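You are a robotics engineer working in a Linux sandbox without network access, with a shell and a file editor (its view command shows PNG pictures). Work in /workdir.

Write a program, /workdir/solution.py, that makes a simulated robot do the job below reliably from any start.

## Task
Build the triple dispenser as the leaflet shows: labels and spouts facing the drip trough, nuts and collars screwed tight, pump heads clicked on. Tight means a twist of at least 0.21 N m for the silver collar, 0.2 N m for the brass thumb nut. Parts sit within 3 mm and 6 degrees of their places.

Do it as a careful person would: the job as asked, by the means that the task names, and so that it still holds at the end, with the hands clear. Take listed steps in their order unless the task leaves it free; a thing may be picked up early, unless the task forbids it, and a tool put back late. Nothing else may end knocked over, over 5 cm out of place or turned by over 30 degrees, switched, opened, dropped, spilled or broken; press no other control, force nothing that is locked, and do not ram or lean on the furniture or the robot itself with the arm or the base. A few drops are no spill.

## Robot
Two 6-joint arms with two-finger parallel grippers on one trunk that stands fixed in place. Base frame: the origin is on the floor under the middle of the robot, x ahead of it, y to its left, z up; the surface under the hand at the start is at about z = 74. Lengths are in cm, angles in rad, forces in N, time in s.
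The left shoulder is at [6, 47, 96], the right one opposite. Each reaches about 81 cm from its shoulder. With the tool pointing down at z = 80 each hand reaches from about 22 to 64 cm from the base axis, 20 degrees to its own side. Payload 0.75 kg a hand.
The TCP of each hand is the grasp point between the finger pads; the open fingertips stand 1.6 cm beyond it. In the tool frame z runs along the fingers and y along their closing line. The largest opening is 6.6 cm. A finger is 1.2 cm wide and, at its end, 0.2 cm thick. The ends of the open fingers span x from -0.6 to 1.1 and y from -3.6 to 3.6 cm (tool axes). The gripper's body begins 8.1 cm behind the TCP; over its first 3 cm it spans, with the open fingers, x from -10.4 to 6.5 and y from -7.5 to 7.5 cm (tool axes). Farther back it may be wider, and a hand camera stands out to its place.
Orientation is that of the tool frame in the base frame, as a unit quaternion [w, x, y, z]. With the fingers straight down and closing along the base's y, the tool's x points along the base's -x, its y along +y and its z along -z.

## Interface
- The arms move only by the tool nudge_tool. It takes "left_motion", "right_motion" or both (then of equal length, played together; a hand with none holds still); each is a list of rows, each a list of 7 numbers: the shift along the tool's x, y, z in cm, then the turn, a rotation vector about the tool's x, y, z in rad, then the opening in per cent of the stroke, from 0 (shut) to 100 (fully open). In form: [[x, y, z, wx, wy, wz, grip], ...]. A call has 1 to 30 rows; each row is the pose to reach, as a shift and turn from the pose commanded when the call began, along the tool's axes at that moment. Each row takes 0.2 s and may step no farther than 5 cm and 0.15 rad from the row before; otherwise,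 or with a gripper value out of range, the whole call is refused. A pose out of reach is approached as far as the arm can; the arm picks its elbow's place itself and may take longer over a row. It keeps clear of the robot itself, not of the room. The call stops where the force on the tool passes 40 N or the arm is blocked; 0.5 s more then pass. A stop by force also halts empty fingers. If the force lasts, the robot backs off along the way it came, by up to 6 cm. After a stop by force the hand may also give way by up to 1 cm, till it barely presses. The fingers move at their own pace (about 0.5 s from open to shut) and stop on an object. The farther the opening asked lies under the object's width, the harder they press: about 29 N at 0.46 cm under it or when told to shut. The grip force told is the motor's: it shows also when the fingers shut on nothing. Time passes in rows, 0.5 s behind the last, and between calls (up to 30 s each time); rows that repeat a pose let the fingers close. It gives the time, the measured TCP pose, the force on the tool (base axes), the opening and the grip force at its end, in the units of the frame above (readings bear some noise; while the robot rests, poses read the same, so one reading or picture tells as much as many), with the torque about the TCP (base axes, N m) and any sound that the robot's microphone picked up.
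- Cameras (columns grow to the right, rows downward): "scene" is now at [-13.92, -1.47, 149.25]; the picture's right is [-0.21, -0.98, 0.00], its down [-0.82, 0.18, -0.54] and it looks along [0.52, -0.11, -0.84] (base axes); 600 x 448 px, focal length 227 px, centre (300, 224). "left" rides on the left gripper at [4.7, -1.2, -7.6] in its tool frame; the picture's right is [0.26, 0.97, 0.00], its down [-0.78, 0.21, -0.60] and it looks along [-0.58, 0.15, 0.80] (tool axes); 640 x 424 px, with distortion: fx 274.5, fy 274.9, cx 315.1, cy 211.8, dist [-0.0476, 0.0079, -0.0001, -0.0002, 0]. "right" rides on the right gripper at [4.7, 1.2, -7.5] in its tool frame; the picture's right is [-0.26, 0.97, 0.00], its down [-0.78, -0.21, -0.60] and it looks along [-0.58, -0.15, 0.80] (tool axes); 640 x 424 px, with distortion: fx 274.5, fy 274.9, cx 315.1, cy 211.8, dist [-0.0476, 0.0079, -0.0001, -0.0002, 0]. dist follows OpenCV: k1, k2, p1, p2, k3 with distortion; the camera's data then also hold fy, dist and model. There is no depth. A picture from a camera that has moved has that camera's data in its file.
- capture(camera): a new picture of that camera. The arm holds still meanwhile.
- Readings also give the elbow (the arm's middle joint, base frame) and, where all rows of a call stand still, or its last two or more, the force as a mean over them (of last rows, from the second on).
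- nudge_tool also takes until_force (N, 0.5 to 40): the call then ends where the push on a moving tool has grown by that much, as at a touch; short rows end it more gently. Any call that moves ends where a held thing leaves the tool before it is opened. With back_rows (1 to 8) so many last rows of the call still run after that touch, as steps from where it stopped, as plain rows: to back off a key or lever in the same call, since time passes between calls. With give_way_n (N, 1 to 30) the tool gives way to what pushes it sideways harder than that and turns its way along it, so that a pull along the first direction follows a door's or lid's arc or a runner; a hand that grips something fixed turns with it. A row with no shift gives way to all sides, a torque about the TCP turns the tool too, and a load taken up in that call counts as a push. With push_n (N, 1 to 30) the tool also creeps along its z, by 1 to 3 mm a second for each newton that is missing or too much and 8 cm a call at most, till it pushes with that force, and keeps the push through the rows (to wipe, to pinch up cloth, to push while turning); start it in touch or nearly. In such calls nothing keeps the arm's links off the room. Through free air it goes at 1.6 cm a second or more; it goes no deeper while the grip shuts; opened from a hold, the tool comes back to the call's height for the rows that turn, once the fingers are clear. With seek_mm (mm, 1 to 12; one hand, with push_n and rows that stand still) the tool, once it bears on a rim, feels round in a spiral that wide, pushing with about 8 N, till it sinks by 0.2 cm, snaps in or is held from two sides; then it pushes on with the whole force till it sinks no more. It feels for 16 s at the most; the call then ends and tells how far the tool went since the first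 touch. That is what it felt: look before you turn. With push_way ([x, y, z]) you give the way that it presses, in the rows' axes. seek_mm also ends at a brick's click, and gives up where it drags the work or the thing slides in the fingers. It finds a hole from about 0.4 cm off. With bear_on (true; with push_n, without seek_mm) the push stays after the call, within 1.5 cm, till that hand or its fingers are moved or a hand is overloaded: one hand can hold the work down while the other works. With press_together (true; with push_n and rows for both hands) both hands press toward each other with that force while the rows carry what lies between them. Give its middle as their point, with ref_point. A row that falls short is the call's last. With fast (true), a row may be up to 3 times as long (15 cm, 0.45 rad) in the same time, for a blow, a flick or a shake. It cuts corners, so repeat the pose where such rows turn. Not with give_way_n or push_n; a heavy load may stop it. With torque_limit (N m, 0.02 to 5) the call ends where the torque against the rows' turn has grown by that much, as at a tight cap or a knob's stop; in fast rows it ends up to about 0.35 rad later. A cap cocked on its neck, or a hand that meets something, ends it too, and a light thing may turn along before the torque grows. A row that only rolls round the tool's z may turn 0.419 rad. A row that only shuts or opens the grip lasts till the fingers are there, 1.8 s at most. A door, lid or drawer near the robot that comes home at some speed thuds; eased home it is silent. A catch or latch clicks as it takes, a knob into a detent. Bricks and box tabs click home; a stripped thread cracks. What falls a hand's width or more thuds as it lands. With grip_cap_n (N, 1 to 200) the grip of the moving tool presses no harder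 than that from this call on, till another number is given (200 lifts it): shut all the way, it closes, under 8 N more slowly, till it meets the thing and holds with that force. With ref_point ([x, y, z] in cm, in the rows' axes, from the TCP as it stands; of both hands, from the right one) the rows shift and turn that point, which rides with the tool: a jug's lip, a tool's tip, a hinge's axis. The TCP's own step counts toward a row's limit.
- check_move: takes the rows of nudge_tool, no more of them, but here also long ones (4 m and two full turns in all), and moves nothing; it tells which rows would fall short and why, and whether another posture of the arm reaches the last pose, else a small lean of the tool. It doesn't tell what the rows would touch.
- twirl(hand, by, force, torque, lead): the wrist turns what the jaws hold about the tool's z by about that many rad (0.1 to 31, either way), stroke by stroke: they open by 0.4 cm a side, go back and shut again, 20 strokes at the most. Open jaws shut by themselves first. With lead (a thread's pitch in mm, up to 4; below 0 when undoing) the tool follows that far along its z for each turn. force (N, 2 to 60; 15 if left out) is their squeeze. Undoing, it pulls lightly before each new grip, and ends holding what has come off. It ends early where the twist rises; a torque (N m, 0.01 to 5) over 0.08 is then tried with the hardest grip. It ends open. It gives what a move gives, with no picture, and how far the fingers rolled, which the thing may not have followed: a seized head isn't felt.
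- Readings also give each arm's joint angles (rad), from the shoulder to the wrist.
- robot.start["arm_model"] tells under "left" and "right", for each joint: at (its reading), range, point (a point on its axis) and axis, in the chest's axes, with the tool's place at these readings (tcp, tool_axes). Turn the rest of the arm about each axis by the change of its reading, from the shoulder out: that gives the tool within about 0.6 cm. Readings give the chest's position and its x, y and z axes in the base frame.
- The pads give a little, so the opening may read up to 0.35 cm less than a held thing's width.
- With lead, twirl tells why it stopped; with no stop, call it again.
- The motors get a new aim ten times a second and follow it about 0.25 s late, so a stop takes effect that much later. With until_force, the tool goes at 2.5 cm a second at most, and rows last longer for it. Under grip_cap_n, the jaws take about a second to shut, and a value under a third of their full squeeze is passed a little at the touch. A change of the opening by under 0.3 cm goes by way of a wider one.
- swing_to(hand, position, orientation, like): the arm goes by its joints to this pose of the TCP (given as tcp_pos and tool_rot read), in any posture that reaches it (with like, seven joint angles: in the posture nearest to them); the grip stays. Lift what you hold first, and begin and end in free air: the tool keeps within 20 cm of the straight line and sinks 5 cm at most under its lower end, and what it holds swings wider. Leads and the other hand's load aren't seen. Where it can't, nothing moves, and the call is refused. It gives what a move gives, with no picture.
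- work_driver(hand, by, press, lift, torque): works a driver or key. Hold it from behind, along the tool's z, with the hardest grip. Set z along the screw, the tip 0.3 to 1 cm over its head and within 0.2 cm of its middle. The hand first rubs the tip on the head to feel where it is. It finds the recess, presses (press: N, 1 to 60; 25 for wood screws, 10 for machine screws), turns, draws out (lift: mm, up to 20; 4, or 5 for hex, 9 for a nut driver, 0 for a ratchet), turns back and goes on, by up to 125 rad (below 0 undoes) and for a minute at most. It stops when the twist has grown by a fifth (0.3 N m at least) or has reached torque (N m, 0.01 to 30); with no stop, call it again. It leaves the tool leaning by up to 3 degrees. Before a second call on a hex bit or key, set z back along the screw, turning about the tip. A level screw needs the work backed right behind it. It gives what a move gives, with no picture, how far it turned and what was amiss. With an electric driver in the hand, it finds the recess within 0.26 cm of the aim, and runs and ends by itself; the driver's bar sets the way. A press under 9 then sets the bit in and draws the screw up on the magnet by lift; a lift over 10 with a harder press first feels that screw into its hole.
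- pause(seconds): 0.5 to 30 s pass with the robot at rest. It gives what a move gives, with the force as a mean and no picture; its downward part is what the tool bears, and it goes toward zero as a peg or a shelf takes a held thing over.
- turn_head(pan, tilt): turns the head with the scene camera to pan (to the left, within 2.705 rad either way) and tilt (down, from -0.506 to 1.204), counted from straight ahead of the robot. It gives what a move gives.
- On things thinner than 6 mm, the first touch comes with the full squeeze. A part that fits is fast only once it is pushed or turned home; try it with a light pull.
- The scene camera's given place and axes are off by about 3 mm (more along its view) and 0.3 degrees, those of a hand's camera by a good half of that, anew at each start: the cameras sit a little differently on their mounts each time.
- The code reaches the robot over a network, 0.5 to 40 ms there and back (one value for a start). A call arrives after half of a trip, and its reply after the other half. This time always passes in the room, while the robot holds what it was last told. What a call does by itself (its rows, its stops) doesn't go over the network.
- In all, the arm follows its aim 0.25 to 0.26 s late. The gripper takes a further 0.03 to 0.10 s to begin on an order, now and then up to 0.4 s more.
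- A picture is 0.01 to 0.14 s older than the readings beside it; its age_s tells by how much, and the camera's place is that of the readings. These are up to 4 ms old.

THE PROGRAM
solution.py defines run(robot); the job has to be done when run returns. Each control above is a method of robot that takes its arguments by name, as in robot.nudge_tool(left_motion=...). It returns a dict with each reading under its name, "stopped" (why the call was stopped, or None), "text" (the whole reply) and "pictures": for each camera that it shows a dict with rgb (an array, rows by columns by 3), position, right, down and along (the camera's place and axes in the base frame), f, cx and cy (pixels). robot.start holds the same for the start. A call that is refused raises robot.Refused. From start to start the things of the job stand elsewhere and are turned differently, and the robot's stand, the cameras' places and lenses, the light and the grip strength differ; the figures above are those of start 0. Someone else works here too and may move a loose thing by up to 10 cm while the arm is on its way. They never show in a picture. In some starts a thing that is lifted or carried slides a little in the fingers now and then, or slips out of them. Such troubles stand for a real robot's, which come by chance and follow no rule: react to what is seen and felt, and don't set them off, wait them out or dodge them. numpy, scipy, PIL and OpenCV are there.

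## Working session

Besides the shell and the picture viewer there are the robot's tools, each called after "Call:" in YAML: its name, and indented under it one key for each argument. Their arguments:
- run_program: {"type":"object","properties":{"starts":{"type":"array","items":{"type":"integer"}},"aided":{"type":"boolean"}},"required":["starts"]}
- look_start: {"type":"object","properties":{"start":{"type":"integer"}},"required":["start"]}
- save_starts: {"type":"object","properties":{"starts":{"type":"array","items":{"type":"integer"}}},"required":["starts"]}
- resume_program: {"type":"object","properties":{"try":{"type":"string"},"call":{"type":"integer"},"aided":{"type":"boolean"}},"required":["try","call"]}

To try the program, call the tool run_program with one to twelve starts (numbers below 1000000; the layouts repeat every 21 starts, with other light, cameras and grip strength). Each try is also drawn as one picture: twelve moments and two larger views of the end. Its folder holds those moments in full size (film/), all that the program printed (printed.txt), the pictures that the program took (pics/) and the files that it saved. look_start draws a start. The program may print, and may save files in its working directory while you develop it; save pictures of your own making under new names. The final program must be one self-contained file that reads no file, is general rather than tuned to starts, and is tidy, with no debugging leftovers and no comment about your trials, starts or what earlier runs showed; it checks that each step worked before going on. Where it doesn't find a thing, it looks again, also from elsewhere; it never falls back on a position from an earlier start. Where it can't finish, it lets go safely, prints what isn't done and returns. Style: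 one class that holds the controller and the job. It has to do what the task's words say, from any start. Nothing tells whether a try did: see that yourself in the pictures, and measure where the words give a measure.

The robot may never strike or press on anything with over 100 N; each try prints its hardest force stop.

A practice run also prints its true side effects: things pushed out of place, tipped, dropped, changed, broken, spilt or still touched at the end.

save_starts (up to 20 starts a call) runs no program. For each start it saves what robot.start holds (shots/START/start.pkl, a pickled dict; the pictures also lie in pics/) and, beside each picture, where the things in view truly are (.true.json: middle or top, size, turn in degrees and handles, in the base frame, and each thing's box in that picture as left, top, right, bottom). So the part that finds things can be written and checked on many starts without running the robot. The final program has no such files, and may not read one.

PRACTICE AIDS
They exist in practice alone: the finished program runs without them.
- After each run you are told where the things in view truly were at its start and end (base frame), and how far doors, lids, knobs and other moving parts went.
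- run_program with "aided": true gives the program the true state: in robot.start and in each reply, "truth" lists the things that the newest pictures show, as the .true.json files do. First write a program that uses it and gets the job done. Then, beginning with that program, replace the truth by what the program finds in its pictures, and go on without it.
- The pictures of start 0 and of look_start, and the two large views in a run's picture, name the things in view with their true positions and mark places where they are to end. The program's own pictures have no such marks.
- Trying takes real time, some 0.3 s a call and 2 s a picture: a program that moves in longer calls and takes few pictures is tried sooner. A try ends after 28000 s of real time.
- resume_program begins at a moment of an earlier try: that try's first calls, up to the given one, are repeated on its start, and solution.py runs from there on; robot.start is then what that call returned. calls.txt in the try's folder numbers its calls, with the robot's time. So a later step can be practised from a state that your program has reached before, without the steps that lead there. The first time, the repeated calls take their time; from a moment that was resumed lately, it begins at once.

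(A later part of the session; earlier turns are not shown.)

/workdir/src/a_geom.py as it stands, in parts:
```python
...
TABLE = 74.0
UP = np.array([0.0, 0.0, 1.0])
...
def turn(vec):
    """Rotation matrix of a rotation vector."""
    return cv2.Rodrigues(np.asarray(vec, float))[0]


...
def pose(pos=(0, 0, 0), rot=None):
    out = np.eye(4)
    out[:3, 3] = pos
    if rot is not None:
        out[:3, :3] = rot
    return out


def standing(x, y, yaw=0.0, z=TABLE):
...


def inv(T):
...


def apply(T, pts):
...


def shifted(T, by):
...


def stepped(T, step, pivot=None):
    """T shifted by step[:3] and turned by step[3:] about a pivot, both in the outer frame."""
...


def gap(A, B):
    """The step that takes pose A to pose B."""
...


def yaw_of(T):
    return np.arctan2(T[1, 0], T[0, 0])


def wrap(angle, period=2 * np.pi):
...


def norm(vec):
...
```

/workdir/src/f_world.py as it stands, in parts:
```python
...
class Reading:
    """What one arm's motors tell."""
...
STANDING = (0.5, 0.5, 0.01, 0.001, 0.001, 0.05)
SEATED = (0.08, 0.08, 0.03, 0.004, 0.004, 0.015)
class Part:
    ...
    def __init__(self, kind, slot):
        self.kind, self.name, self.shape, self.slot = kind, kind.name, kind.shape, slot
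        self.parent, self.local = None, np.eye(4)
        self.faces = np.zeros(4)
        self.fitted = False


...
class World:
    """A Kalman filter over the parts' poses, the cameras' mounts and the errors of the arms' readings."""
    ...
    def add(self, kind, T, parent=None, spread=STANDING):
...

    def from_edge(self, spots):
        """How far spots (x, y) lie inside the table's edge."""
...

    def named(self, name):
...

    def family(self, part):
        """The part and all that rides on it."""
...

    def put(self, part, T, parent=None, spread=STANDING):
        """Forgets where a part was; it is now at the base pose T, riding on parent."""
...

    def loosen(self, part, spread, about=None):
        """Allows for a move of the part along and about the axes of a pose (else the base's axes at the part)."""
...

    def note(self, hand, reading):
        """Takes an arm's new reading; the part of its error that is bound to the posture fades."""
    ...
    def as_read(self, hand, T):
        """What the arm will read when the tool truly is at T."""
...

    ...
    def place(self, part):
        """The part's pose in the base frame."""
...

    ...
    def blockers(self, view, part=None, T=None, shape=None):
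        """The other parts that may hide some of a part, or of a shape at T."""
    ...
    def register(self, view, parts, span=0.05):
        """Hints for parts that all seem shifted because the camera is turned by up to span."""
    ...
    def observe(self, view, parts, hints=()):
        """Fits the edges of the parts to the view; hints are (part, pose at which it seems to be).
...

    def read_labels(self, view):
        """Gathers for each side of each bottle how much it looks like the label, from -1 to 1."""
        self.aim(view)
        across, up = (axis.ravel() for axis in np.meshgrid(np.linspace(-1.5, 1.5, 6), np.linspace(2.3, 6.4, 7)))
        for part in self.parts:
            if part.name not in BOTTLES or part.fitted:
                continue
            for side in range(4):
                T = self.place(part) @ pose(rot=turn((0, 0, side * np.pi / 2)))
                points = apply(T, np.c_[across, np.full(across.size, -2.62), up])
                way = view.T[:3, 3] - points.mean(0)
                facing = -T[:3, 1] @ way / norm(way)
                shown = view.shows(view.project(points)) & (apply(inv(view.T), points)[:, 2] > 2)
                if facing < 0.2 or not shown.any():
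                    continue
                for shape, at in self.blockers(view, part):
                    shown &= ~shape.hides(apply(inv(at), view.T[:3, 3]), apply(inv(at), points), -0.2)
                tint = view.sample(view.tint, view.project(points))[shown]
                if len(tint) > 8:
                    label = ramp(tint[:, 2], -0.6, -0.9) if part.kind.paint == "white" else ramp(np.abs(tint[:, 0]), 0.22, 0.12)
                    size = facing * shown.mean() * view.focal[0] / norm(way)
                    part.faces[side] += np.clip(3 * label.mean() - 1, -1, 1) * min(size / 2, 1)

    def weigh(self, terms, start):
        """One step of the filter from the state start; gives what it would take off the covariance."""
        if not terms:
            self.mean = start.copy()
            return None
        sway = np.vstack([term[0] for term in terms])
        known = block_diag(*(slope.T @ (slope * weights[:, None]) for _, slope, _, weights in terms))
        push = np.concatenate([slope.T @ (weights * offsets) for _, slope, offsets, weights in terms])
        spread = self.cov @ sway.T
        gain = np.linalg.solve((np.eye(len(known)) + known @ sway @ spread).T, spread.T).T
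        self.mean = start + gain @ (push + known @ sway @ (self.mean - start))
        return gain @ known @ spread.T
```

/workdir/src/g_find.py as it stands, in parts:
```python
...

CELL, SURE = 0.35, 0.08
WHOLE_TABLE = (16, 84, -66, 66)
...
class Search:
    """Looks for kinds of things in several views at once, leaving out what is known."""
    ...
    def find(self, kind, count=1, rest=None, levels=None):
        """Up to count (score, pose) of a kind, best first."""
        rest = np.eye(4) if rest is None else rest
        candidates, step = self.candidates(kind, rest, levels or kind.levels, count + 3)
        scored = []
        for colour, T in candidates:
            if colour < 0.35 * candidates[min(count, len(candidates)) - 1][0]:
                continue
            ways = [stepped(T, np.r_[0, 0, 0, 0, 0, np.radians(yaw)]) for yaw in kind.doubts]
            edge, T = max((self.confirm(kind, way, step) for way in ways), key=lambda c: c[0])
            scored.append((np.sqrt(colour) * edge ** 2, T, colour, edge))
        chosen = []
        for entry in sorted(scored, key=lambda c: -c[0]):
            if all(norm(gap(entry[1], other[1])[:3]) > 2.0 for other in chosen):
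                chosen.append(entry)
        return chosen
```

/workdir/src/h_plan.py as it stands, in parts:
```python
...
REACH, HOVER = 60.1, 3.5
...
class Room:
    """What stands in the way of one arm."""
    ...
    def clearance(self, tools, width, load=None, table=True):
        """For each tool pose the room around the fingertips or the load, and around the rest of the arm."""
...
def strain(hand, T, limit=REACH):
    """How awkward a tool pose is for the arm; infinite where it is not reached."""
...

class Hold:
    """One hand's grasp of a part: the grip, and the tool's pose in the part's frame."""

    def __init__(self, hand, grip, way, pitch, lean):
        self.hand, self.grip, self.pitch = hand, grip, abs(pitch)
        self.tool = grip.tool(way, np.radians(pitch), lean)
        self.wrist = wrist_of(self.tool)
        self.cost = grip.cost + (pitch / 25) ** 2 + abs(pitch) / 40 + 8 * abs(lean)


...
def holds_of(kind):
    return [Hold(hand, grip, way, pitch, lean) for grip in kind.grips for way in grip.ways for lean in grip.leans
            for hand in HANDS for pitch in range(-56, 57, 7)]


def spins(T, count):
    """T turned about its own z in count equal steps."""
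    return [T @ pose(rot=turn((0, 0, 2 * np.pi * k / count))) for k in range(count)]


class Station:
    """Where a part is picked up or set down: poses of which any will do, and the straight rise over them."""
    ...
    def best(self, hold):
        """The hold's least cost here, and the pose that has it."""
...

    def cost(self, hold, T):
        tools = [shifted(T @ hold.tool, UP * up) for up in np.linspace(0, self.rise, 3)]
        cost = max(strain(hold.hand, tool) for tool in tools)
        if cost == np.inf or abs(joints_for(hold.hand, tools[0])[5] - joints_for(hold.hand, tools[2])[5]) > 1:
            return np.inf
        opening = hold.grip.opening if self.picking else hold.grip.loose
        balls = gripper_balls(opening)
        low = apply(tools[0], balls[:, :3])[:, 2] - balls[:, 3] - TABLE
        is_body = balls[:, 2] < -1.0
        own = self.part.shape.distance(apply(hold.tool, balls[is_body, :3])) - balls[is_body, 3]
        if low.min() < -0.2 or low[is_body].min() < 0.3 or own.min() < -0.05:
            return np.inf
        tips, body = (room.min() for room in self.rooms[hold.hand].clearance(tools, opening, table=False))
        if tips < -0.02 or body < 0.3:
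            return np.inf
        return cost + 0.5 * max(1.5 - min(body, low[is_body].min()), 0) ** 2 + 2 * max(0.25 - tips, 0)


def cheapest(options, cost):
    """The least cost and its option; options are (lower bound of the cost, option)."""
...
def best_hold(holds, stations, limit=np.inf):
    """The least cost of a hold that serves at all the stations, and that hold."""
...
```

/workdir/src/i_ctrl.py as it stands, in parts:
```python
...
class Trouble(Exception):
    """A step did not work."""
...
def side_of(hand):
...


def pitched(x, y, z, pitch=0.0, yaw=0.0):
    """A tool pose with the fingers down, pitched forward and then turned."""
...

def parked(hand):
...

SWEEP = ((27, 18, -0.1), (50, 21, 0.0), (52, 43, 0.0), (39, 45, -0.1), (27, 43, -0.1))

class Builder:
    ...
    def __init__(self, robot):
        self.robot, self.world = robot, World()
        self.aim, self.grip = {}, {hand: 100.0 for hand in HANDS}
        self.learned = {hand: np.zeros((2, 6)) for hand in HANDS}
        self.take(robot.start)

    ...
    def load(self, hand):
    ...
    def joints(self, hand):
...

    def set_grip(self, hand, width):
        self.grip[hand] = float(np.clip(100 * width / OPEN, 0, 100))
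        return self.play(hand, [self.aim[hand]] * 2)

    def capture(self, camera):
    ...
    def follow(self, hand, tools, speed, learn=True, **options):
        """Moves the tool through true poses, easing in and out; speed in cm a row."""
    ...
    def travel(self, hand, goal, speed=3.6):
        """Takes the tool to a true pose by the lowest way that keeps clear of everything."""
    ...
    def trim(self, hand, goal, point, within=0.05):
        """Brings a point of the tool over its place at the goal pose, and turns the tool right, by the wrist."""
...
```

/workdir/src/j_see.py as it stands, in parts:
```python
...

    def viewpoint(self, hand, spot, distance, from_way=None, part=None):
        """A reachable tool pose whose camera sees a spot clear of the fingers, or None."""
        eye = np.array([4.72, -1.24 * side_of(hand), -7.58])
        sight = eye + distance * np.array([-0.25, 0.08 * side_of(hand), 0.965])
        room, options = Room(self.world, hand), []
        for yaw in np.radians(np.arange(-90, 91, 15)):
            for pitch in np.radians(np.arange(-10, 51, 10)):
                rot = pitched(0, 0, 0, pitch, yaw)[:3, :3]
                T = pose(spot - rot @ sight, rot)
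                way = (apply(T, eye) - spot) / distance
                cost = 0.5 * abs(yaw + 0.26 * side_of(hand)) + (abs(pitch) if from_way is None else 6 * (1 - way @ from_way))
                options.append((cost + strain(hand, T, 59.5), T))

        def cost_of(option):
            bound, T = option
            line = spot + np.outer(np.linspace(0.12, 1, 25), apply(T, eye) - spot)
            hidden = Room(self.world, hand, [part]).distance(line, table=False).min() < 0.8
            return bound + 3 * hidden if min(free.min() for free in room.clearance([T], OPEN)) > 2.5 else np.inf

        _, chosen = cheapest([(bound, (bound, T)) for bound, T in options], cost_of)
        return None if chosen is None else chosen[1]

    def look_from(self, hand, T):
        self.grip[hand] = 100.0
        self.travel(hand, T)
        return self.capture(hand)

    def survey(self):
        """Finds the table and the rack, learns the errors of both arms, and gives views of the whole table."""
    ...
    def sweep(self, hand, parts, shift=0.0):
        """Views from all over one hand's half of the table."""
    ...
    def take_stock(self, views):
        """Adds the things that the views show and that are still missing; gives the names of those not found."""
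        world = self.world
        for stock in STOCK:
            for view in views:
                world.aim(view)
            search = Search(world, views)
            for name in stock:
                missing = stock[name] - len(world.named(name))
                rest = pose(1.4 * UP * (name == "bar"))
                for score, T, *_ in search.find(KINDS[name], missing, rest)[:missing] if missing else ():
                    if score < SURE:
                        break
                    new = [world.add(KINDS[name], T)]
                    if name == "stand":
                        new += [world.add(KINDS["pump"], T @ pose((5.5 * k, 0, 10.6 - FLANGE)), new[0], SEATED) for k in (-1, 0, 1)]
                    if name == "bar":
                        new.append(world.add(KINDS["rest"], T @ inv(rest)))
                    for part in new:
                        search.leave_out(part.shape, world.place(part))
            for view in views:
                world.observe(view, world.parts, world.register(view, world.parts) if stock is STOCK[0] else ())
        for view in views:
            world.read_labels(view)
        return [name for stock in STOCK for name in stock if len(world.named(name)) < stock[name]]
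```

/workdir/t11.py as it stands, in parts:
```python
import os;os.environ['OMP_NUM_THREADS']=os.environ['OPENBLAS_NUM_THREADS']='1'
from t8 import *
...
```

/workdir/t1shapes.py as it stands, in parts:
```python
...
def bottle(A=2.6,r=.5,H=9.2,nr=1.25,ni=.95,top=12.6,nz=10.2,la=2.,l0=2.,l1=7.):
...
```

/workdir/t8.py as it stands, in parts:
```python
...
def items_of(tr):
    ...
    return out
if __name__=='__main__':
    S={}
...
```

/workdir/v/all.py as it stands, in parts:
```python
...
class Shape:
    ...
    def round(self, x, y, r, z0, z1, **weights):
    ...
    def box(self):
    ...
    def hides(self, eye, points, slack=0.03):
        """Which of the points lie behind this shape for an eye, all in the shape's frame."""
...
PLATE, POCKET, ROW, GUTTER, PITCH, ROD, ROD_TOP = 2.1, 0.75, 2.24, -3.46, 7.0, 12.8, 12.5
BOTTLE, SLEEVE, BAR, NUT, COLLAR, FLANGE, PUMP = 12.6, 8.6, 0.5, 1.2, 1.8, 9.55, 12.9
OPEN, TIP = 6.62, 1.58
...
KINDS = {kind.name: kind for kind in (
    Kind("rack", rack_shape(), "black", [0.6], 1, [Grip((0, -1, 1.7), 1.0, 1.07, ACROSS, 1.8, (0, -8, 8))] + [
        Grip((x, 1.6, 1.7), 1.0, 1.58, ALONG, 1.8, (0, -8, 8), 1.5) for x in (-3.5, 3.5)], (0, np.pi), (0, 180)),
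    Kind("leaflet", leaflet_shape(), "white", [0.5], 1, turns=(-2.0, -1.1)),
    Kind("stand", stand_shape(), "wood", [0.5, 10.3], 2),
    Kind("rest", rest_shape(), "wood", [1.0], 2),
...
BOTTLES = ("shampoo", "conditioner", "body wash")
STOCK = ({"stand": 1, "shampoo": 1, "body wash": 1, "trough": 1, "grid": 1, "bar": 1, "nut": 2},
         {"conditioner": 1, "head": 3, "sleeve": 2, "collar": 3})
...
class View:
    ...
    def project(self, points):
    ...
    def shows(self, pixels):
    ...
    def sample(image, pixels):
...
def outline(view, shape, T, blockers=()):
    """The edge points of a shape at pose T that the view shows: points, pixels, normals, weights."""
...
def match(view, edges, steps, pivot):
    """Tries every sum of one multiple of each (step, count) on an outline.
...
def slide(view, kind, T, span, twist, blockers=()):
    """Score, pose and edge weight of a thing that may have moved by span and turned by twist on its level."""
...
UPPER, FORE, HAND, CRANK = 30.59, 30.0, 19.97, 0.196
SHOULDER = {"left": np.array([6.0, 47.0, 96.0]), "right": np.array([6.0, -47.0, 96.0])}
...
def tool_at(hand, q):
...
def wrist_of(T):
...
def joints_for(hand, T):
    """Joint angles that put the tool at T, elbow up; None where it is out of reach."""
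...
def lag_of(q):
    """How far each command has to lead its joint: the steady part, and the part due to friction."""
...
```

```bash
cd /workdir && python3 - <<'EOF'
s=open('src/f_world.py').read()
i=s.index('    def read_labels');j=s.index('    def weigh(')
s=s[:i]+'''    def read_labels(self, view):
        """Gathers for each side of each bottle how much it looks like the label, against the plain band under it."""
        self.aim(view)
        across, up = (axis.ravel() for axis in np.meshgrid(np.linspace(-1.3, 1.3, 5), (1.0, 1.7, 3.6, 4.4, 5.2, 6.0, 6.8)))
        for part in self.parts:
            if part.name not in BOTTLES:
                continue
            for side, T in enumerate(spins(self.place(part), 4)):
                points = apply(T, np.c_[across, np.full(across.size, -2.62), up + 0.9 * (up < 2) * part.fitted])
                way = view.T[:3, 3] - points.mean(0)
                facing = -T[:3, 1] @ way / norm(way)
                shown = view.shows(view.project(points)) & (apply(inv(view.T), points)[:, 2] > 2)
                if facing < 0.2 or not shown.any():
                    continue
                for shape, at in self.blockers(view, part):
                    shown &= ~shape.hides(apply(inv(at), view.T[:3, 3]), apply(inv(at), points), -0.2)
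                blue = view.sample(view.tint, view.project(points)) @ (0, -1, 1)
                patch, band = blue[shown & (up > 2)], blue[shown & (up < 2)]
                if len(patch) > 7 and len(band) > 2:
                    lighter = np.median(patch) - np.median(band)
                    label = -0.15 - lighter if part.kind.paint == "white" else lighter - 0.42
                    part.faces[side] += np.clip(label / 0.25, -1, 1) * min(facing * shown.mean() * view.focal[0] / norm(way) / 2, 1)

'''+s[j:]
s=s.replace("up + 0.9 * (up < 2) * part.fitted","up")
open('src/f_world.py','w').write(s)

s=open('src/h_plan.py').read()
a='''def spins(T, count):
    """T turned about its own z in count equal steps."""
    return [T @ pose(rot=turn((0, 0, 2 * np.pi * k / count))) for k in range(count)]


'''
s=s.replace(a,'')
s=s.replace('''class Hold:''','''def pitch_cost(pitch):
    return (pitch / 25) ** 2 + abs(pitch) / 40


def reach_cost(hand, points):
    """For each point the least cost of pitching the tool so that it gets there."""
    pitch = np.arange(0, 57, 7)[:, None]
    off = points - SHOULDER[hand]
    span = np.hypot(np.hypot(*off[:, :2].T) - HAND * np.sin(np.radians(pitch)), off[:, 2] + HAND * np.cos(np.radians(pitch)))
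    return np.where(span > REACH, np.inf, pitch_cost(pitch) + 0.12 * np.maximum(span - 57.5, 0) ** 2).min(0)


class Hold:''').replace("grip.cost + (pitch / 25) ** 2 + abs(pitch) / 40 + 8 * abs(lean)","grip.cost + pitch_cost(pitch) + 8 * abs(lean)")
s+='''

def free_spots(world, part, keep_out=()):
    """Poses on the table at which a part could be put by, and how much room each leaves around it."""
    x, y = np.meshgrid(np.arange(10.0, 85), np.arange(-75.0, 76), indexing="ij")
    room = Room(world, None, world.family(part), keep_out)
    free = room.distance(np.c_[x.ravel(), y.ravel(), np.full(x.size, TABLE + 1)], table=False, enough=9).reshape(x.shape)
    free = np.minimum(free, world.from_edge(np.stack([x, y], -1)) + 0.5)
    spots = np.mgrid[25:65:2.5, -58:59:2.5].reshape(2, -1).T
    corners = part.shape.corners.reshape(-1, 3)
    if part.kind.alike == 2:
        yaws, margin = np.arange(8) * np.pi / 8, corners[:, 1].max()
        spine = np.outer(np.linspace(-1, 1, 13), (corners[:, 0].max() - margin / 2, 0, 0))
    else:
        yaws, margin, spine = [0.0], np.hypot(*corners[:, :2].T).max(), np.zeros((1, 3))
    out = []
    for yaw in yaws:
        cells = spots[:, None] + apply(standing(0, 0, yaw), spine)[:, :2] - (x[0, 0], y[0, 0])
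        around = ndimage.map_coordinates(free, cells.transpose(2, 0, 1), order=1).min(1) - margin
        out += [(standing(*spot, yaw), left) for spot, left in zip(spots, around) if left > 1.5]
    return out
'''
open('src/h_plan.py','w').write(s)
s=open('src/a_geom.py').read()
s=s.replace('def yaw_of(T)',a+'def yaw_of(T)')
open('src/a_geom.py','w').write(s)

s=open('src/g_find.py').read()
s=s.replace("CELL, SURE = 0.35, 0.08","CELL = 0.35\nSURE = {\"conditioner\": 0.08, \"head\": 0.26, \"nut\": 0.25, \"trough\": 0.25, \"bar\": 0.27, \"grid\": 0.2, \"collar\": 0.19}")
s=s.replace('''        """Up to count (score, pose) of a kind, best first."""''','''        """Likely (score, pose) of a kind, best first; a score over 1 is that of a thing that is there."""''')
s=s.replace("scored.append((np.sqrt(colour) * edge ** 2, T, colour, edge))","scored.append((np.sqrt(colour) * edge ** 2 / SURE.get(kind.name, 0.17), T))")
open('src/g_find.py','w').write(s)

s=open('src/j_see.py').read()
s=s.replace("for score, T, *_ in search","for score, T in search").replace("if score < SURE:","if score < 1:")
i=s.index('    def viewpoint');j=s.index('    def look_from')
s=s[:i]+'''    def viewpoint(self, spot, distance, normals=(UP,), part=None):
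        """A hand and a tool pose whose camera has a free view of a spot, from the side of one of the normals."""
        options = []
        for hand in HANDS:
            eye = np.array([4.72, -1.24 * side_of(hand), -7.58])
            sight = eye + distance * np.array([-0.28, 0.08 * side_of(hand), 0.957])
            for yaw in np.radians(np.arange(-180, 180, 20)):
                for pitch in np.radians(np.arange(-20, 41, 15)):
                    rot = pitched(0, 0, 0, pitch, yaw)[:3, :3]
                    T = pose(spot - rot @ sight, rot)
                    facing = max(normal @ (apply(T, eye) - spot) / distance for normal in normals)
                    if facing > 0.3:
                        cost = 4 * (1 - facing) + strain(hand, T, 59.5)
                        options.append((cost, (cost, hand, T, apply(T, eye))))

        def cost_of(option):
            cost, hand, T, eye = option
            line = spot + np.outer(np.linspace(0.12, 1, 25), eye - spot)
            hidden = Room(self.world, hand, [part]).distance(line, table=False).min() < 0.8
            return cost + 3 * hidden if np.min(Room(self.world, hand).clearance([T], OPEN)) > 2.5 else np.inf

        chosen = cheapest(options, cost_of)[1]
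        return None if chosen is None else chosen[1:3]

'''+s[j:]
s+='''
    def look(self, hand, part=None):
        """Fits what a hand's camera shows, its load included; tells whether a part is where it is thought to be."""
        world, held = self.world, self.load(hand)
        view = self.view = self.capture(hand)
        hints = dict(world.register(view, [thing for thing in world.parts if thing is not held], 0.025))
        there = True
        if part is not None:
            score, hints[part], _ = slide(view, part.kind, hints.get(part, world.place(part)), 1.0, 0.12, world.blockers(view, part))
            there = score > 0.35
            if not there:
                del hints[part]
        if held is not None:
            tool, T = world.tool(hand), world.place(held)
            world.loosen(held, (0.04, 0.01, 0.06, 0.004, 0.012, 0.004), tool)
            steps = [(np.r_[0.05 * UP, 0, 0, 0], 10), (np.r_[0.05 * np.cross(tool[:3, 1], UP), 0, 0, 0], 5),
                     (np.r_[0, 0, 0, 0.015 * tool[:3, 1]], 8)]
            score, step = match(view, outline(view, held.shape, T), steps, tool[:3, 3])
            if score > 0.3:
                hints[held] = stepped(T, step, tool[:3, 3])
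        found = world.observe(view, [thing for thing in world.parts if there or thing is not part], list(hints.items()))
        return there and (part is None or found.get(part, (0,))[0] > 0.3)

    def seek(self, part, views=()):
        """Finds a part again that is not where it was: nearby first, then all over the table."""
        world, views = self.world, list(views)
        part = part.parent if isinstance(part.parent, Part) and part.parent.name == "stand" else part
        x, y = world.place(part)[:2, 3]
        reach = 13 + np.abs(part.shape.corners[..., :2]).max()
        area = x - reach, x + reach, y - reach, y + reach
        others = [thing for thing in world.parts if thing not in world.family(part)]
        for stage in range(4):
            if stage == 1:
                for distance, normal in ((34, UP), (28, turn((0.5 * np.sign(y), 0, 0)) @ UP)):
                    where = self.viewpoint(np.array([x, y, TABLE + 2]), distance, [normal], part)
                    if where is not None:
                        views.append(self.look_from(*where))
                        world.observe(views[-1], others, world.register(views[-1], others, 0.025))
            if stage > 1:
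                area = WHOLE_TABLE
                views += self.sweep(HANDS[(stage + int(y < 0)) % 2], others)
            if views:
                search = Search(world, views, area, world.family(part))
                rests = [pose(), pose(1.4 * UP)] if part.name == "bar" else [pose()]
                found = [entry for rest in rests for entry in search.find(part.kind, 1, rest)]
                score, T = max(found, key=lambda entry: entry[0], default=(0, None))
                if score > 1:
                    world.put(part, T)
                    part.faces[:] = 0
                    world.observe(views[-1], world.parts)
                    for view in views:
                        world.read_labels(view)
                    return
        raise Trouble(f"the {part.name} is not to be found")

    def label_known(self, bottle):
        """Looks at a bottle's sides till the label's is known, and makes that side its front."""
        world = self.world
        for looks in range(3):
            first, second = np.sort(bottle.faces)[:1:-1]
            if (first > 0.4 and first > second + 0.4) or (first > -0.2 and second < -0.3):
                side = int(bottle.faces.argmax())
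                bottle.local, bottle.faces = spins(bottle.local, 4)[side], np.array([3.0, -1, -1, -1])
                return True
            T = world.place(bottle)
            normals = [-side[:3, 1] for side, seen in zip(spins(T, 4), bottle.faces) if seen > min(-0.3, second - 0.01)]
            where = self.viewpoint(apply(T, (0, 0, 4.5)), 22 + 4 * looks, normals, bottle)
            if where is None or looks == 2:
                return False
            self.grip[where[0]] = 100.0
            self.travel(*where)
            if self.look(where[0], bottle):
                world.read_labels(self.view)
            else:
                self.seek(bottle, [self.view])
'''
open('src/j_see.py','w').write(s)

s=open('src/i_ctrl.py').read()
s=s.replace('''    def set_grip(self, hand, width):
        self.grip[hand] = float(np.clip(100 * width / OPEN, 0, 100))
        return self.play(hand, [self.aim[hand]] * 2)
''','''    def relax(self, hand):
        """Takes the push off the tool where it stands."""
        q = self.joints(hand)
        self.play(hand, [tool_at(hand, q + lag_of(q)[0])] * 2)

    def set_grip(self, hand, width):
        self.grip[hand] = float(np.clip(100 * width / OPEN, 0, 100))
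        self.play(hand, [self.aim[hand]] * 3)
        return self.world.readings[hand].width
''')
s=s.replace("self.aim, self.grip = {}, {hand: 100.0 for hand in HANDS}","self.aim, self.grip, self.view = {}, {hand: 100.0 for hand in HANDS}, None")
open('src/i_ctrl.py','w').write(s)

open('src/k_hand.py','w').write('''
    # -------------------------------------------------------------- picking up and setting down

    def source(self, part):
        """The station at which a part lies."""
        T = self.world.place(part)
        return Station(self.world, part, spins(T, 1 if part.kind.alike else 24), 11.0 if part.name == "pump" else HOVER, True)

    def settle(self, hand, goal, point, within=0.05):
        """Brings the tool to a goal close by, exactly over it and about at its height."""
        for _ in range(2):
            miss = gap(self.world.tool(hand), goal)
            if abs(miss[2]) > 0.2 or norm(miss[3:5]) > 0.025:
                self.follow(hand, [goal], 0.5)
        return self.trim(hand, goal, point, within)

    def grasp(self, part, hold, source):
        """Shuts a hand on a part."""
        world, hand, grip = self.world, hold.hand, hold.grip
        planned = world.place(part)
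        tool = inv(planned) @ source.best(hold)[1] @ hold.tool
        self.grip[hand] = 100 * grip.opening / OPEN
        self.travel(hand, shifted(planned @ tool, UP * HOVER))
        world.loosen(part, (0.15, 0.15, 0, 0, 0, 0.02) if part.parent is None else SEATED)
        for heights in ((HOVER - 0.7, 0), (0,)):
            if not self.look(hand, part):
                self.rise(hand)
                self.seek(part, [self.view])
                raise Trouble(f"the {part.name} had been moved")
            if norm(gap(planned, world.place(part))[:3]) > 1.5:
                raise Trouble(f"the {part.name} stands elsewhere")
            goal = world.place(part) @ tool
            if len(heights) > 1:
                self.follow(hand, [shifted(goal, UP * height) for height in heights], 0.7)
            else:
                self.settle(hand, goal, apply(inv(tool), grip.spot), 0.08)
        if abs(self.set_grip(hand, 0) - grip.width + 0.05) > 0.45:
            self.set_grip(hand, grip.opening)
            self.rise(hand)
            raise Trouble(f"the {part.name} was not caught")
        T, tool = world.place(part), world.tool(hand)
        world.put(part, shifted(T, -tool[:3, 1] * apply(inv(tool) @ T, grip.spot)[1]), hand, np.zeros(6))
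        world.loosen(part, (0.1, 0.03, 0.12, 0.01, 0.015, 0.02), tool)
        part.grip = grip

    def rise(self, hand, height=HOVER):
        """Lifts the tool straight up."""
        now = self.world.tool(hand)
        self.follow(hand, [shifted(now, UP * up) for up in np.linspace(0, height, 5)[1:]], 0.8)

    def pick(self, part, hold, source):
        self.grasp(part, hold, source)
        self.rise(hold.hand, source.rise)

    def goal_for(self, part, T, height=0.0):
        """The tool's pose that holds its load at a height over T, turned as little as the load's shape allows."""
        now = self.world.place(part)
        spin = wrap(yaw_of(inv(T) @ now), 2 * np.pi / part.kind.alike if part.kind.alike else 1e-9)
        T = T @ pose(rot=turn((0, 0, yaw_of(inv(T) @ now) - spin)))
        return shifted(T, UP * height) @ inv(part.local)

    def carry(self, part, poses, height):
        """Takes the load to a height over the handiest of the poses, and gives that pose."""
        hand = part.parent
        hold = Hold(hand, part.grip, inv(part.local), 0, 0)
        station = Station(self.world, part, poses, height)
        T = station.best(hold)[1]
        if T is None:
            T = min(poses, key=lambda T: strain(hand, shifted(T @ hold.tool, UP * height), 60.3))
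        self.travel(hand, shifted(T @ hold.tool, UP * height))
        return T

    def release(self, part, T, parent=None):
        """Opens the hand on a part that now stands at T, and rises from it."""
        hand = part.parent
        self.relax(hand)
        self.set_grip(hand, part.grip.loose)
        self.world.put(part, T, parent, STANDING if parent is None else SEATED)
        self.rise(hand)

    def set_down(self, part, poses):
        world, hand = self.world, part.parent
        T = self.carry(part, poses, 1.8)
        self.look(hand)
        self.follow(hand, [self.goal_for(part, T, height) for height in (1.2, -0.6)], 0.3, False)
        now = world.place(part)
        self.release(part, standing(*now[:2, 3], yaw_of(now)))

    def put_by(self, part, hands=HANDS, keep_out=()):
        """Moves a part to a free spot on the table from which one of the hands takes it easily."""
        world, source, holds = self.world, self.source(part), holds_of(part.kind)
        spots = free_spots(world, part, keep_out)
        grips = np.array([T[:3, 3] for T, _ in spots]).reshape(-1, 3) + UP * (part.kind.grips[0].spot[2] + HOVER)
        first = np.min([np.maximum(reach_cost(hand, grips), best_hold([hold for hold in holds if hold.hand == hand], [source])[0])
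                        for hand in HANDS], 0)
        later = np.min([reach_cost(hand, grips) for hand in hands], 0)
        later += 0.015 * np.linalg.norm(grips - world.place(part)[:3, 3], axis=1) + [0.12 * max(4.5 - left, 0) ** 2 for _, left in spots]
        plans = {}

        def cost_of(k):
            station = Station(world, part, spins(spots[k][0], 2 if part.kind.alike == 2 else 24))
            cost, hold = best_hold(holds, [source, station])
            plans[k] = hold, station
            return 0.5 * cost + later[k]

        bounds = 0.5 * first + later + 0.15
        chosen = cheapest([(bounds[k], k) for k in np.argsort(bounds)[:60]], cost_of)[1]
        if chosen is None:
            raise Trouble(f"there is no way to move the {part.name}")
        hold, station = plans[chosen]
        self.pick(part, hold, source)
        self.set_down(part, station.poses)

    # -------------------------------------------------------------- fitting

    def seat_of(self, seat):
        return self.world.place(seat.parent) @ seat.local

    def height(self, part, seat):
        return self.world.place(part)[2, 3] - self.seat_of(seat)[2, 3]

    def align(self, part, seat, height):
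        """Holds the load exactly over its seat, by what the hand's camera shows of both."""
        hand = part.parent
        for _ in range(3):
            self.look(hand)
            goal = self.goal_for(part, self.seat_of(seat), height)
            miss = gap(self.world.place(part), goal @ part.local)
            if norm(miss[:2]) < 0.06 and abs(miss[5]) < 0.008 and abs(miss[2]) < 0.3:
                break
            self.settle(hand, goal, part.local[:3, 3])

    def lower(self, part, seat, height, speed=0.3):
        start = self.height(part, seat)
        self.follow(part.parent, [self.goal_for(part, self.seat_of(seat), level) for level in np.linspace(start, height, 5)[1:]], speed, False)

    def wiggle(self, part, seat, height, radius):
        """Circles with a light push, so that the load finds its way in."""
        hand, targets = part.parent, []
        goal = self.goal_for(part, self.seat_of(seat), height)
        twist = radius / max(np.abs(part.shape.corners[..., 0]).max(), 4) * (part.kind.alike > 0)
        for k in range(1, 25):
            size, angle = min(k / 12, 1, (24 - k) / 3), k * np.pi / 3.3
            step = size * np.r_[radius * np.cos(angle), radius * np.sin(angle), 0, 0, 0, twist * np.sin(0.62 * angle)]
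            targets.append(joints_for(hand, self.world.as_read(hand, stepped(goal, step))))
        self.drive(hand, targets, False)

    def insert(self, part, seat):
        """Lowers the load into its seat, past each level at which it may catch."""
        self.carry(part, spins(self.seat_of(seat), part.kind.alike or 24), seat.catches[0] + 1.2)
        for catch in seat.catches:
            if self.height(part, seat) > catch + 1.5:
                self.lower(part, seat, catch + 0.7, 0.6)
            for radius in (0.15, 0.25, 0.35):
                self.align(part, seat, catch + 0.5)
                self.lower(part, seat, catch - 0.9)
                if self.height(part, seat) > catch - 0.35:
                    self.wiggle(part, seat, catch - 0.9, radius)
                if self.height(part, seat) < catch - 0.35:
                    break
                self.rise(part.parent, 0.7)
            else:
                raise Trouble(f"the {part.name} does not go in")
        if self.height(part, seat) > 1.2:
            self.lower(part, seat, 0.7, 0.6)
        self.lower(part, seat, -0.7)
        if self.height(part, seat) > 0.3:
            self.wiggle(part, seat, -0.9, 0.15)
        if self.height(part, seat) > 0.4:
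            raise Trouble(f"the {part.name} does not go all the way in")
        self.release(part, self.goal_for(part, self.seat_of(seat)) @ part.local, seat.parent)

    def fetch(self, part, seat):
        """Picks a part up in a way that suits its seat, by way of a handier spot if need be."""
        holds = [hold for hold in holds_of(part.kind) if not (seat.screwed and hold.pitch)]
        target = Station(self.world, part, spins(self.seat_of(seat), part.kind.alike or 24), seat.catches[0] + 1.2)
        least, easiest = best_hold(holds, [target])
        if easiest is None:
            raise Trouble(f"the place of the {part.name} is out of reach")
        for detour in (2.5, 5.0, np.inf):
            if part.name not in BOTTLES or self.label_known(part):
                source = self.source(part)
                cost, hold = best_hold(holds, [source, target], np.inf if part.name == "pump" else least + detour)
                if hold is not None and (cost < least + detour or part.name == "pump"):
                    return self.pick(part, hold, source)
            if part.name != "pump":
                self.put_by(part, [easiest.hand])
        raise Trouble(f"the {part.name} cannot be brought to its place")
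''')

open('src/l_job.py','w').write('''
    # -------------------------------------------------------------- the job

    def persist(self, action, *args):
        """Tries an action anew after each trouble."""
        for left in range(5, -1, -1):
            try:
                return action(*args)
            except Trouble as trouble:
                if not left:
                    raise
                self.recover(trouble)

    def recover(self, trouble):
        for hand in HANDS:
            part = self.load(hand)
            if part is not None and self.world.readings[hand].width < part.grip.width - 0.6:
                now = self.world.place(part)
                self.world.put(part, standing(*now[:2, 3], yaw_of(now)))
                self.seek(part)

    def bring_rack(self):
        """Clears a lane and slides the rack to where the arms reach all its seats from straight above."""
        world = self.world
        rack = world.named("rack")[0]
        home = standing(*HOME, np.copysign(np.pi / 2, yaw_of(world.place(rack)))) @ pose((0, -ROW, 0))
        for _ in range(12):
            T = world.place(rack)
            way = gap(T, home)
            if norm(way[:2]) < 1.2 and abs(way[5]) < 0.12:
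                return
            lane = [stepped(T, way * share) for share in np.linspace(0, 1, 7)]
            room = Room(world, None, world.parts, [(rack.shape, at) for at in lane[1:]])
            blocking = [part for part in world.parts if part.kind.grips and part is not rack and part.parent is None
                        and world.place(part)[2, 3] < TABLE + 0.5
                        and room.distance(apply(world.place(part), part.shape.skin), table=False).min() < 1.5]
            if blocking:
                part = max(blocking, key=lambda thing: thing.shape.box[1][2])
                hands = ["right"] if part.name in ("collar", "head") else HANDS
                self.put_by(part, hands, [(rack.shape, at) for at in lane])
            else:
                self.drag(rack, lane)
        raise Trouble("the rack does not get to its place")

    def drag(self, rack, lane):
        world, source = self.world, self.source(rack)
        for count in (7, 4, 2):
            hold = best_hold(holds_of(rack.kind), [source] + [Station(world, rack, [T]) for T in lane[1:count]])[1]
            if hold is not None:
                break
        else:
            raise Trouble("the rack is out of reach")
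        self.grasp(rack, hold, source)
        hand, goal = hold.hand, lane[count - 1] @ inv(rack.local)
        self.follow(hand, [T @ inv(rack.local) for T in lane[1:count]], 0.8, False)
        aim = goal
        for _ in range(3):
            miss = gap(world.tool(hand), goal) * (1, 1, 0, 0, 0, 1)
            if norm(miss[:2]) < 0.4:
                break
            aim = stepped(aim, 0.8 * miss)
            self.follow(hand, [aim], 0.8, False)
        now = world.place(rack)
        self.release(rack, standing(*now[:2, 3], yaw_of(now)))
        self.grip[hand] = 100.0
        self.rise(hand, 7.0)
        world.loosen(rack, (0.5, 0.5, 0, 0, 0, 0.1))
        if not self.look(hand, rack):
            self.seek(rack, [self.view])

    def fit(self, part, seat):
        if part.parent not in HANDS:
            self.fetch(part, seat)
        self.insert(part, seat)
        part.fitted = True

    def fill(self, name, seats):
        """Fits the parts of a name into the seats, pairing them from right to left."""
        world = self.world
        parts = sorted(world.named(name), key=lambda part: world.place(part)[1, 3])
        for part, seat in zip(parts, sorted(seats, key=lambda seat: self.seat_of(seat)[1, 3])):
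            self.persist(self.fit, part, seat)

    def build(self):
        world = self.world
        views = self.survey()
        for shift in (-4, 4):
            if self.take_stock(views):
                views += [view for hand in HANDS for view in self.sweep(hand, world.parts, shift)]
            else:
                break
        self.assemble()

    def assemble(self):
        world = self.world
        rack = world.named("rack")[0]
        self.persist(self.bring_rack)
        self.fill("trough", [Seat(rack, (0, GUTTER, POCKET), [PLATE - POCKET])])
        self.fill("grid", [Seat(world.named("trough")[0], (0, 0, 0.28), [2.27])])
        pockets = [Seat(rack, (k * PITCH, ROW, POCKET), [PLATE - POCKET]) for k in (-1, 0, 1)]
        for name, seat in sorted(zip(BOTTLES, pockets), key=lambda pair: self.seat_of(pair[1])[1, 3]):
            self.fill(name, [seat])
        self.fill("sleeve", [Seat(rack, (x, ROW, PLATE), [ROD_TOP - PLATE]) for x in (-ROD, ROD)])
        self.fill("bar", [Seat(rack, (0, ROW, PLATE + SLEEVE), [POCKET + BOTTLE - PLATE - SLEEVE, ROD_TOP - PLATE - SLEEVE])])
''')
s=open('src/h_plan.py').read()
s=s.replace('''    def __init__(self, hand, grip, way, pitch, lean):
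        self.hand, self.grip, self.pitch = hand, grip, abs(pitch)
        self.tool = grip.tool(way, np.radians(pitch), lean)
        self.wrist = wrist_of(self.tool)
''','''    def __init__(self, hand, grip, tool, pitch, lean):
        self.hand, self.grip, self.tool, self.wrist, self.pitch = hand, grip, tool, wrist_of(tool), abs(pitch)
''').replace('''    return [Hold(hand, grip, way, pitch, lean) for grip in kind.grips for way in grip.ways for lean in grip.leans
            for hand in HANDS for pitch in range(-56, 57, 7)]
''','''    return [Hold(hand, grip, grip.tool(way, np.radians(pitch), lean), pitch, lean) for grip in kind.grips
            for way in grip.ways for lean in grip.leans for hand in HANDS for pitch in range(-56, 57, 7)]


class Seat:
    """A part's place on another part, and the heights over it at which it may catch on its way down."""

    def __init__(self, parent, spot, catches, screwed=False):
        self.parent, self.local, self.catches, self.screwed = parent, pose(spot), catches, screwed
''')
open('src/h_plan.py','w').write(s)
s=open('src/f_world.py').read()
s=s.replace("        self.fitted = False\n","        self.fitted, self.grip = False, None\n")
open('src/f_world.py','w').write(s)
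s=open('src/i_ctrl.py').read()
s=s.replace("SWEEP = (","HOME = 33.5, -5.5\nSWEEP = (")
open('src/i_ctrl.py','w').write(s)
EOF
cat > dry.py <<'EOF'
import os;os.environ['OMP_NUM_THREADS']=os.environ['OPENBLAS_NUM_THREADS']='1'
from t8 import *
import time,traceback
class Dry(Builder):
    """kinematic dry run of the planner"""
    def __init__(s,n):
        s.world=W=World();s.aim={};s.grip={h:100. for h in HANDS};s.learned={h:np.zeros((2,6)) for h in HANDS};s.out=[];s.rows=0
        for h in HANDS: s.jump(h,parked(h))
        tr={}
        for f in glob.glob(f'shots/{n}/pics/*.true.json'):
            d=json.load(open(f));d=d if isinstance(d,list) else d.get('things',d)
            for t in d: tr[(t['name'],tuple(np.round(t['centre'],0)))]=t
        ws=sorted(f for k in range(n,400,21) for f in glob.glob(f'runs/*_start{k}/world.pkl'))
        seen=pickle.load(open(ws[-1],'rb')) if ws else []
        its=items_of(list(tr.values()));W.table=np.array([[22,-62],[22,62],[100,62],[100,-62.]])
        for k,T,_ in seen:
            if k=='table': W.table=T
            elif k=='leaflet' or k in('nut','collar','head','sleeve') and not any(norm(gap(T,X)[:2])<2 for _,X in its) and sum(a==k for a,_ in its)<STOCK[k!='nut'][k]: its.append((k,T))
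        P=[T for k,T in its if k=='pump'];mid=np.mean([T[:3,3] for T in P],0);st=W.add(KINDS['stand'],standing(*mid[:2],yaw_of(P[0])))
        for k,T in its:
            if k not in('pump','leaflet'): T[2,3]=TABLE+1.4*(k=='bar')
            p=W.add(KINDS[k],T,st if k=='pump' else None);p.faces[0]=3
            if k=='bar': W.add(KINDS['rest'],shifted(T,-1.4*UP))
    def jump(s,h,T,w=None):
        r=Reading.__new__(Reading);r.pose=T;r.joints=joints_for(h,T);r.width=s.grip[h]*OPEN/100 or (s.want if w is None else w);s.world.note(h,r);s.aim[h]=T
    def drive(s,h,targets,learn=True,**o): s.jump(h,tool_at(h,targets[-1]));s.rows+=len(targets)+3;return dict(stopped=None)
    def play(s,h,aims,**o): s.jump(h,s.world.readings[h].pose);s.rows+=6
    def look(s,h,part=None): s.rows+=1;return True
    def grasp(s,part,hold,source):
        s.want=hold.grip.width;s.out.append(f'{part.name[:4]}:{hold.hand[0]}{hold.pitch}');super().grasp(part,hold,source)
    def set_down(s,part,poses): super().set_down(part,poses);s.out[-1]+='>'+str(s.world.place(part)[:2,3].round().astype(int).tolist()).replace(' ','')
    def recover(s,t): raise t
    def screw(s,part,seat): s.release(part,s.seat_of(seat),seat.parent)
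if __name__=='__main__':
    for n in map(int,sys.argv[1:]):
        b=Dry(n);t=time.process_time()
        try: b.assemble()
        except Trouble as e: b.out.append('!!! '+str(e))
        print(n,*b.out,f'| {b.rows*.2:.0f}s cpu {time.process_time()-t:.0f}',flush=True)
EOF
python3 dry.py 0 1
```

```text
0 sham:l0>[40,17] grid:r7>[27,-38] trou:r0>[58,-58] nut:l0>[30,17] rack:r0 trou:r7 grid:r0 body:l21 cond:l28>[45,-8] cond:r0 sham:l0 slee:l14>[42,-3] slee:r0 slee:l0 !!! there is no way to move the bar | 311s cpu 23
1 grid:r0>[35,-36] trou:l0>[40,42] head:r7>[47,-48] coll:r0>[63,-36] coll:r0>[45,-40] nut:l0>[55,24] nut:l0>[40,50] rack:l14 trou:l0 grid:r0 body:l21 cond:l7 sham:l0 slee:l14>[42,-3] slee:r0 slee:l0 !!! there is no way to move the bar | 354s cpu 16
```

```bash
cd /workdir && sed -i 's/if low.min() < -0.2 or/if low.min() < min(hold.grip.floor, 0) - 0.2 or/' src/h_plan.py && (python3 dry.py 0 2 4 6 8 10 12 14 16 18 > v/o1.txt 2>&1 & python3 dry.py 1 3 5 7 9 11 13 15 17 19 > v/o2.txt 2>&1; wait); sort -n v/o1.txt v/o2.txt
```

```text
0 sham:l0>[40,17] grid:r7>[27,-38] trou:r0>[58,-58] nut:l0>[30,17] rack:r0 trou:r7 grid:r0 body:l21 cond:l28>[45,-8] cond:r0 sham:l0 slee:l14>[42,-3] slee:r0 slee:l0 bar:r35>[50,-18] bar:r0 | 361s cpu 24
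1 grid:r0>[35,-36] trou:l0>[40,42] head:r7>[47,-48] coll:r0>[63,-36] coll:r0>[45,-40] nut:l0>[55,24] nut:l0>[40,50] rack:l14 trou:l0 grid:r0 body:l21 cond:l7 sham:l0 slee:l14>[42,-3] slee:r0 slee:l0 !!! there is no way to move the bar | 354s cpu 24
2 grid:r0>[35,-33] trou:l0>[45,44] coll:r7>[27,-28] rack:l0 trou:l0 grid:r0 body:l21 cond:l7 sham:l0 slee:l14>[43,-3] slee:r0 slee:l0 bar:l28>[45,-5] bar:r0 | 339s cpu 18
3 sham:l0>[47,17] slee:l0>[35,17] trou:r0>[42,-53] rack:r0 trou:r0 grid:r7 sham:l21 cond:l7 body:l14 slee:l0>[25,-3] slee:r0 slee:l0 bar:r14>[50,-13] bar:r0 | 321s cpu 17
4 trou:l0>[37,42] head:r0>[40,-33] rack:l0 trou:l0 grid:r0 body:l21 cond:l7 sham:l0 slee:l14>[42,-3] slee:r0 slee:l0 bar:l14>[45,2] bar:l7 | 304s cpu 13
5 sham:l0>[30,19] trou:r0>[50,-33] rack:l21 trou:r0 grid:r0 body:l28>[45,-5] body:r0 cond:l7 sham:l0 slee:l14>[42,-3] slee:r0 slee:l0 bar:r35>[52,-13] bar:r0 | 334s cpu 13
6 grid:r0>[38,-35] trou:l0>[45,22] !!! there is no way to move the head | 37s cpu 3
7 cond:l0>[30,22] grid:r0>[27,-36] trou:r0>[45,-33] head:r0>[58,-43] rack:l7 trou:r0 grid:r0 body:l21 cond:l7 sham:l0 slee:l14>[42,-3] slee:r0 slee:l0 bar:l21>[48,-3] bar:r7 | 328s cpu 13
8 trou:r0>[63,-46] head:r0>[60,-26] rack:r0 trou:r0 grid:r0 body:l21 cond:l7 sham:l14 slee:l14>[42,-3] slee:r0 slee:l0 bar:r28>[55,-50] bar:r21 | 311s cpu 19
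9 trou:l0>[30,27] rack:l21 trou:l0 grid:r0 body:l21 cond:l7 sham:l7 slee:l14>[42,-3] slee:r0 slee:l0 bar:l42>[50,-3] bar:r14 | 283s cpu 16
10 sham:l0>[37,20] trou:r0>[37,-58] coll:r0>[50,-26] rack:r7 trou:r0 grid:r0 sham:l21 cond:l7 body:l0 slee:l0>[25,7] slee:r0 slee:l0 !!! there is no way to move the bar | 269s cpu 21
11 trou:l0>[27,27] head:r0>[45,-28] head:r7>[32,-48] rack:l14 trou:l14 grid:r0 sham:l21 cond:l7 body:l0 slee:l0>[25,7] slee:r0 slee:l0 bar:l21>[48,-3] bar:r7 | 313s cpu 15
12 grid:r0>[27,-36] trou:r0>[35,-50] !!! there is no way to move the head | 33s cpu 3
13 grid:r0>[38,-28] trou:l0>[37,22] head:r7>[30,-43] rack:r14 trou:l0 grid:r0 body:l21 cond:l7 sham:l14 slee:l14>[42,-3] slee:r0 slee:l0 bar:r42>[58,-48] bar:r0 | 340s cpu 22
14 trou:l0>[55,37] head:r0>[47,-36] coll:r0>[35,-28] rack:r0 trou:l0 grid:r0 body:l21 cond:l14 sham:l0 slee:l14>[42,-3] slee:r0 slee:l0 bar:r35>[50,-8] bar:r7 | 312s cpu 16
15 grid:r0>[32,-35] trou:r0>[50,-43] rack:l14 trou:r0 grid:r0 body:l21>[45,-3] body:r7 cond:l7 sham:l28>[57,27] sham:l0 slee:l14>[42,-3] slee:r0 slee:l0 bar:l42>[52,-3] bar:r21 | 346s cpu 22
16 trou:l7>[55,22] rack:r0 trou:l0 grid:r0 body:l21 cond:l7 sham:l0 slee:l14>[43,-3] slee:r0 slee:l0 bar:r21>[48,-8] bar:r0 | 293s cpu 15
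17 cond:l0>[30,19] trou:l0>[52,22] coll:r0>[30,-28] rack:r0 trou:l0 grid:r0 body:l21>[45,-3] body:r7 cond:l7 sham:l0 slee:l14>[42,-3] slee:r0 slee:l0 bar:r21>[47,-8] bar:r0 | 338s cpu 16
18 grid:r0>[35,-33] trou:l0>[35,27] head:r0>[42,-43] coll:r0>[28,-28] rack:l21 trou:l0 grid:r0 body:l21 cond:l7 sham:l0 slee:l14>[42,-3] slee:r0 slee:l0 !!! there is no way to move the bar | 293s cpu 19
19 trou:r0>[47,-38] coll:r0>[37,-48] rack:r0 trou:r0 grid:r7 body:l21 cond:l7 sham:l0 slee:l14>[42,-3] slee:r0 slee:l0 bar:r14 | 274s cpu 14
```

```bash
cd /workdir && cat > t18.py <<'EOF'
from dry import *
for n in range(20):
    b=Dry(n);W=b.world;bar=W.named('bar')[0]
    for p in list(W.parts):
        if p.name in BOTTLES+('sleeve','rack','trough'): W.parts.remove(p)
    src=b.source(bar);H=holds_of(bar.kind)
    c,h=best_hold(H,[src]);T=W.place(bar);lf=W.named('leaflet')
    sp=min(np.linalg.norm(apply(T,x.wrist)-SHOULDER[x.hand]) for x in H if x.pitch<=49)
    print(n,T[:2,3],round(np.degrees(yaw_of(T))),round(c,1),h and (h.hand,h.pitch,h.grip.spot[0]),round(sp,1),lf and W.place(lf[0])[:2,3].round())
EOF
python3 t18.py
```

```text
0 [63. -7.] -89 4.0 ('right', 28, np.float64(3.5)) 54.2 [69. -8.]
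1 [66.3  6.6] -88 6.0 ('left', 42, np.float64(-3.5)) 57.4 [73.  5.]
2 [58.4  7.3] -83 2.4 ('left', 21, np.float64(-3.5)) 51.9 []
3 [ 61.2 -12.8] -90 2.1 ('right', 14, np.float64(3.5)) 49.4 [69. -8.]
4 [59.2  9.2] -100 2.2 ('left', 14, np.float64(-3.5)) 49.1 []
5 [ 68.3 -15.4] -91 3.8 ('right', 28, np.float64(3.5)) 53.9 []
6 [61.1 -4.6] -89 4.0 ('right', 28, np.float64(3.5)) 54.4 [69. -7.]
7 [60.8  9. ] -85 2.6 ('left', 21, np.float64(-3.5)) 52.1 []
8 [60.  -3.1] -83 3.7 ('right', 28, np.float64(3.5)) 54.0 []
9 [64.4  7. ] -90 4.3 ('left', 35, np.float64(-3.5)) 55.4 []
10 [63.7 -2.3] -85 7.1 ('right', 49, np.float64(3.5)) 57.4 [72.  7.]
11 [60.7  8.4] -97 2.6 ('left', 21, np.float64(-3.5)) 51.0 []
12 [58.6  4.5] -85 3.2 ('left', 28, np.float64(-3.5)) 53.7 [67.  6.]
13 [62.5 -3. ] -78 4.8 ('right', 35, np.float64(3.5)) 55.5 []
14 [59.4 -2.2] -87 4.0 ('right', 28, np.float64(3.5)) 54.7 [70. 11.]
15 [61.8  3.5] -94 4.3 ('left', 35, np.float64(-3.5)) 55.3 [77.  4.]
16 [59.5 -8. ] -90 2.4 ('right', 21, np.float64(3.5)) 51.1 []
17 [59.7 -6.8] -92 2.7 ('right', 21, np.float64(3.5)) 52.3 []
18 [64.6  3.9] -89 7.0 ('left', 49, np.float64(-3.5)) 57.7 []
19 [55.4 -8.9] -86 1.5 ('right', 14, np.float64(0.0)) 47.0 []
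```

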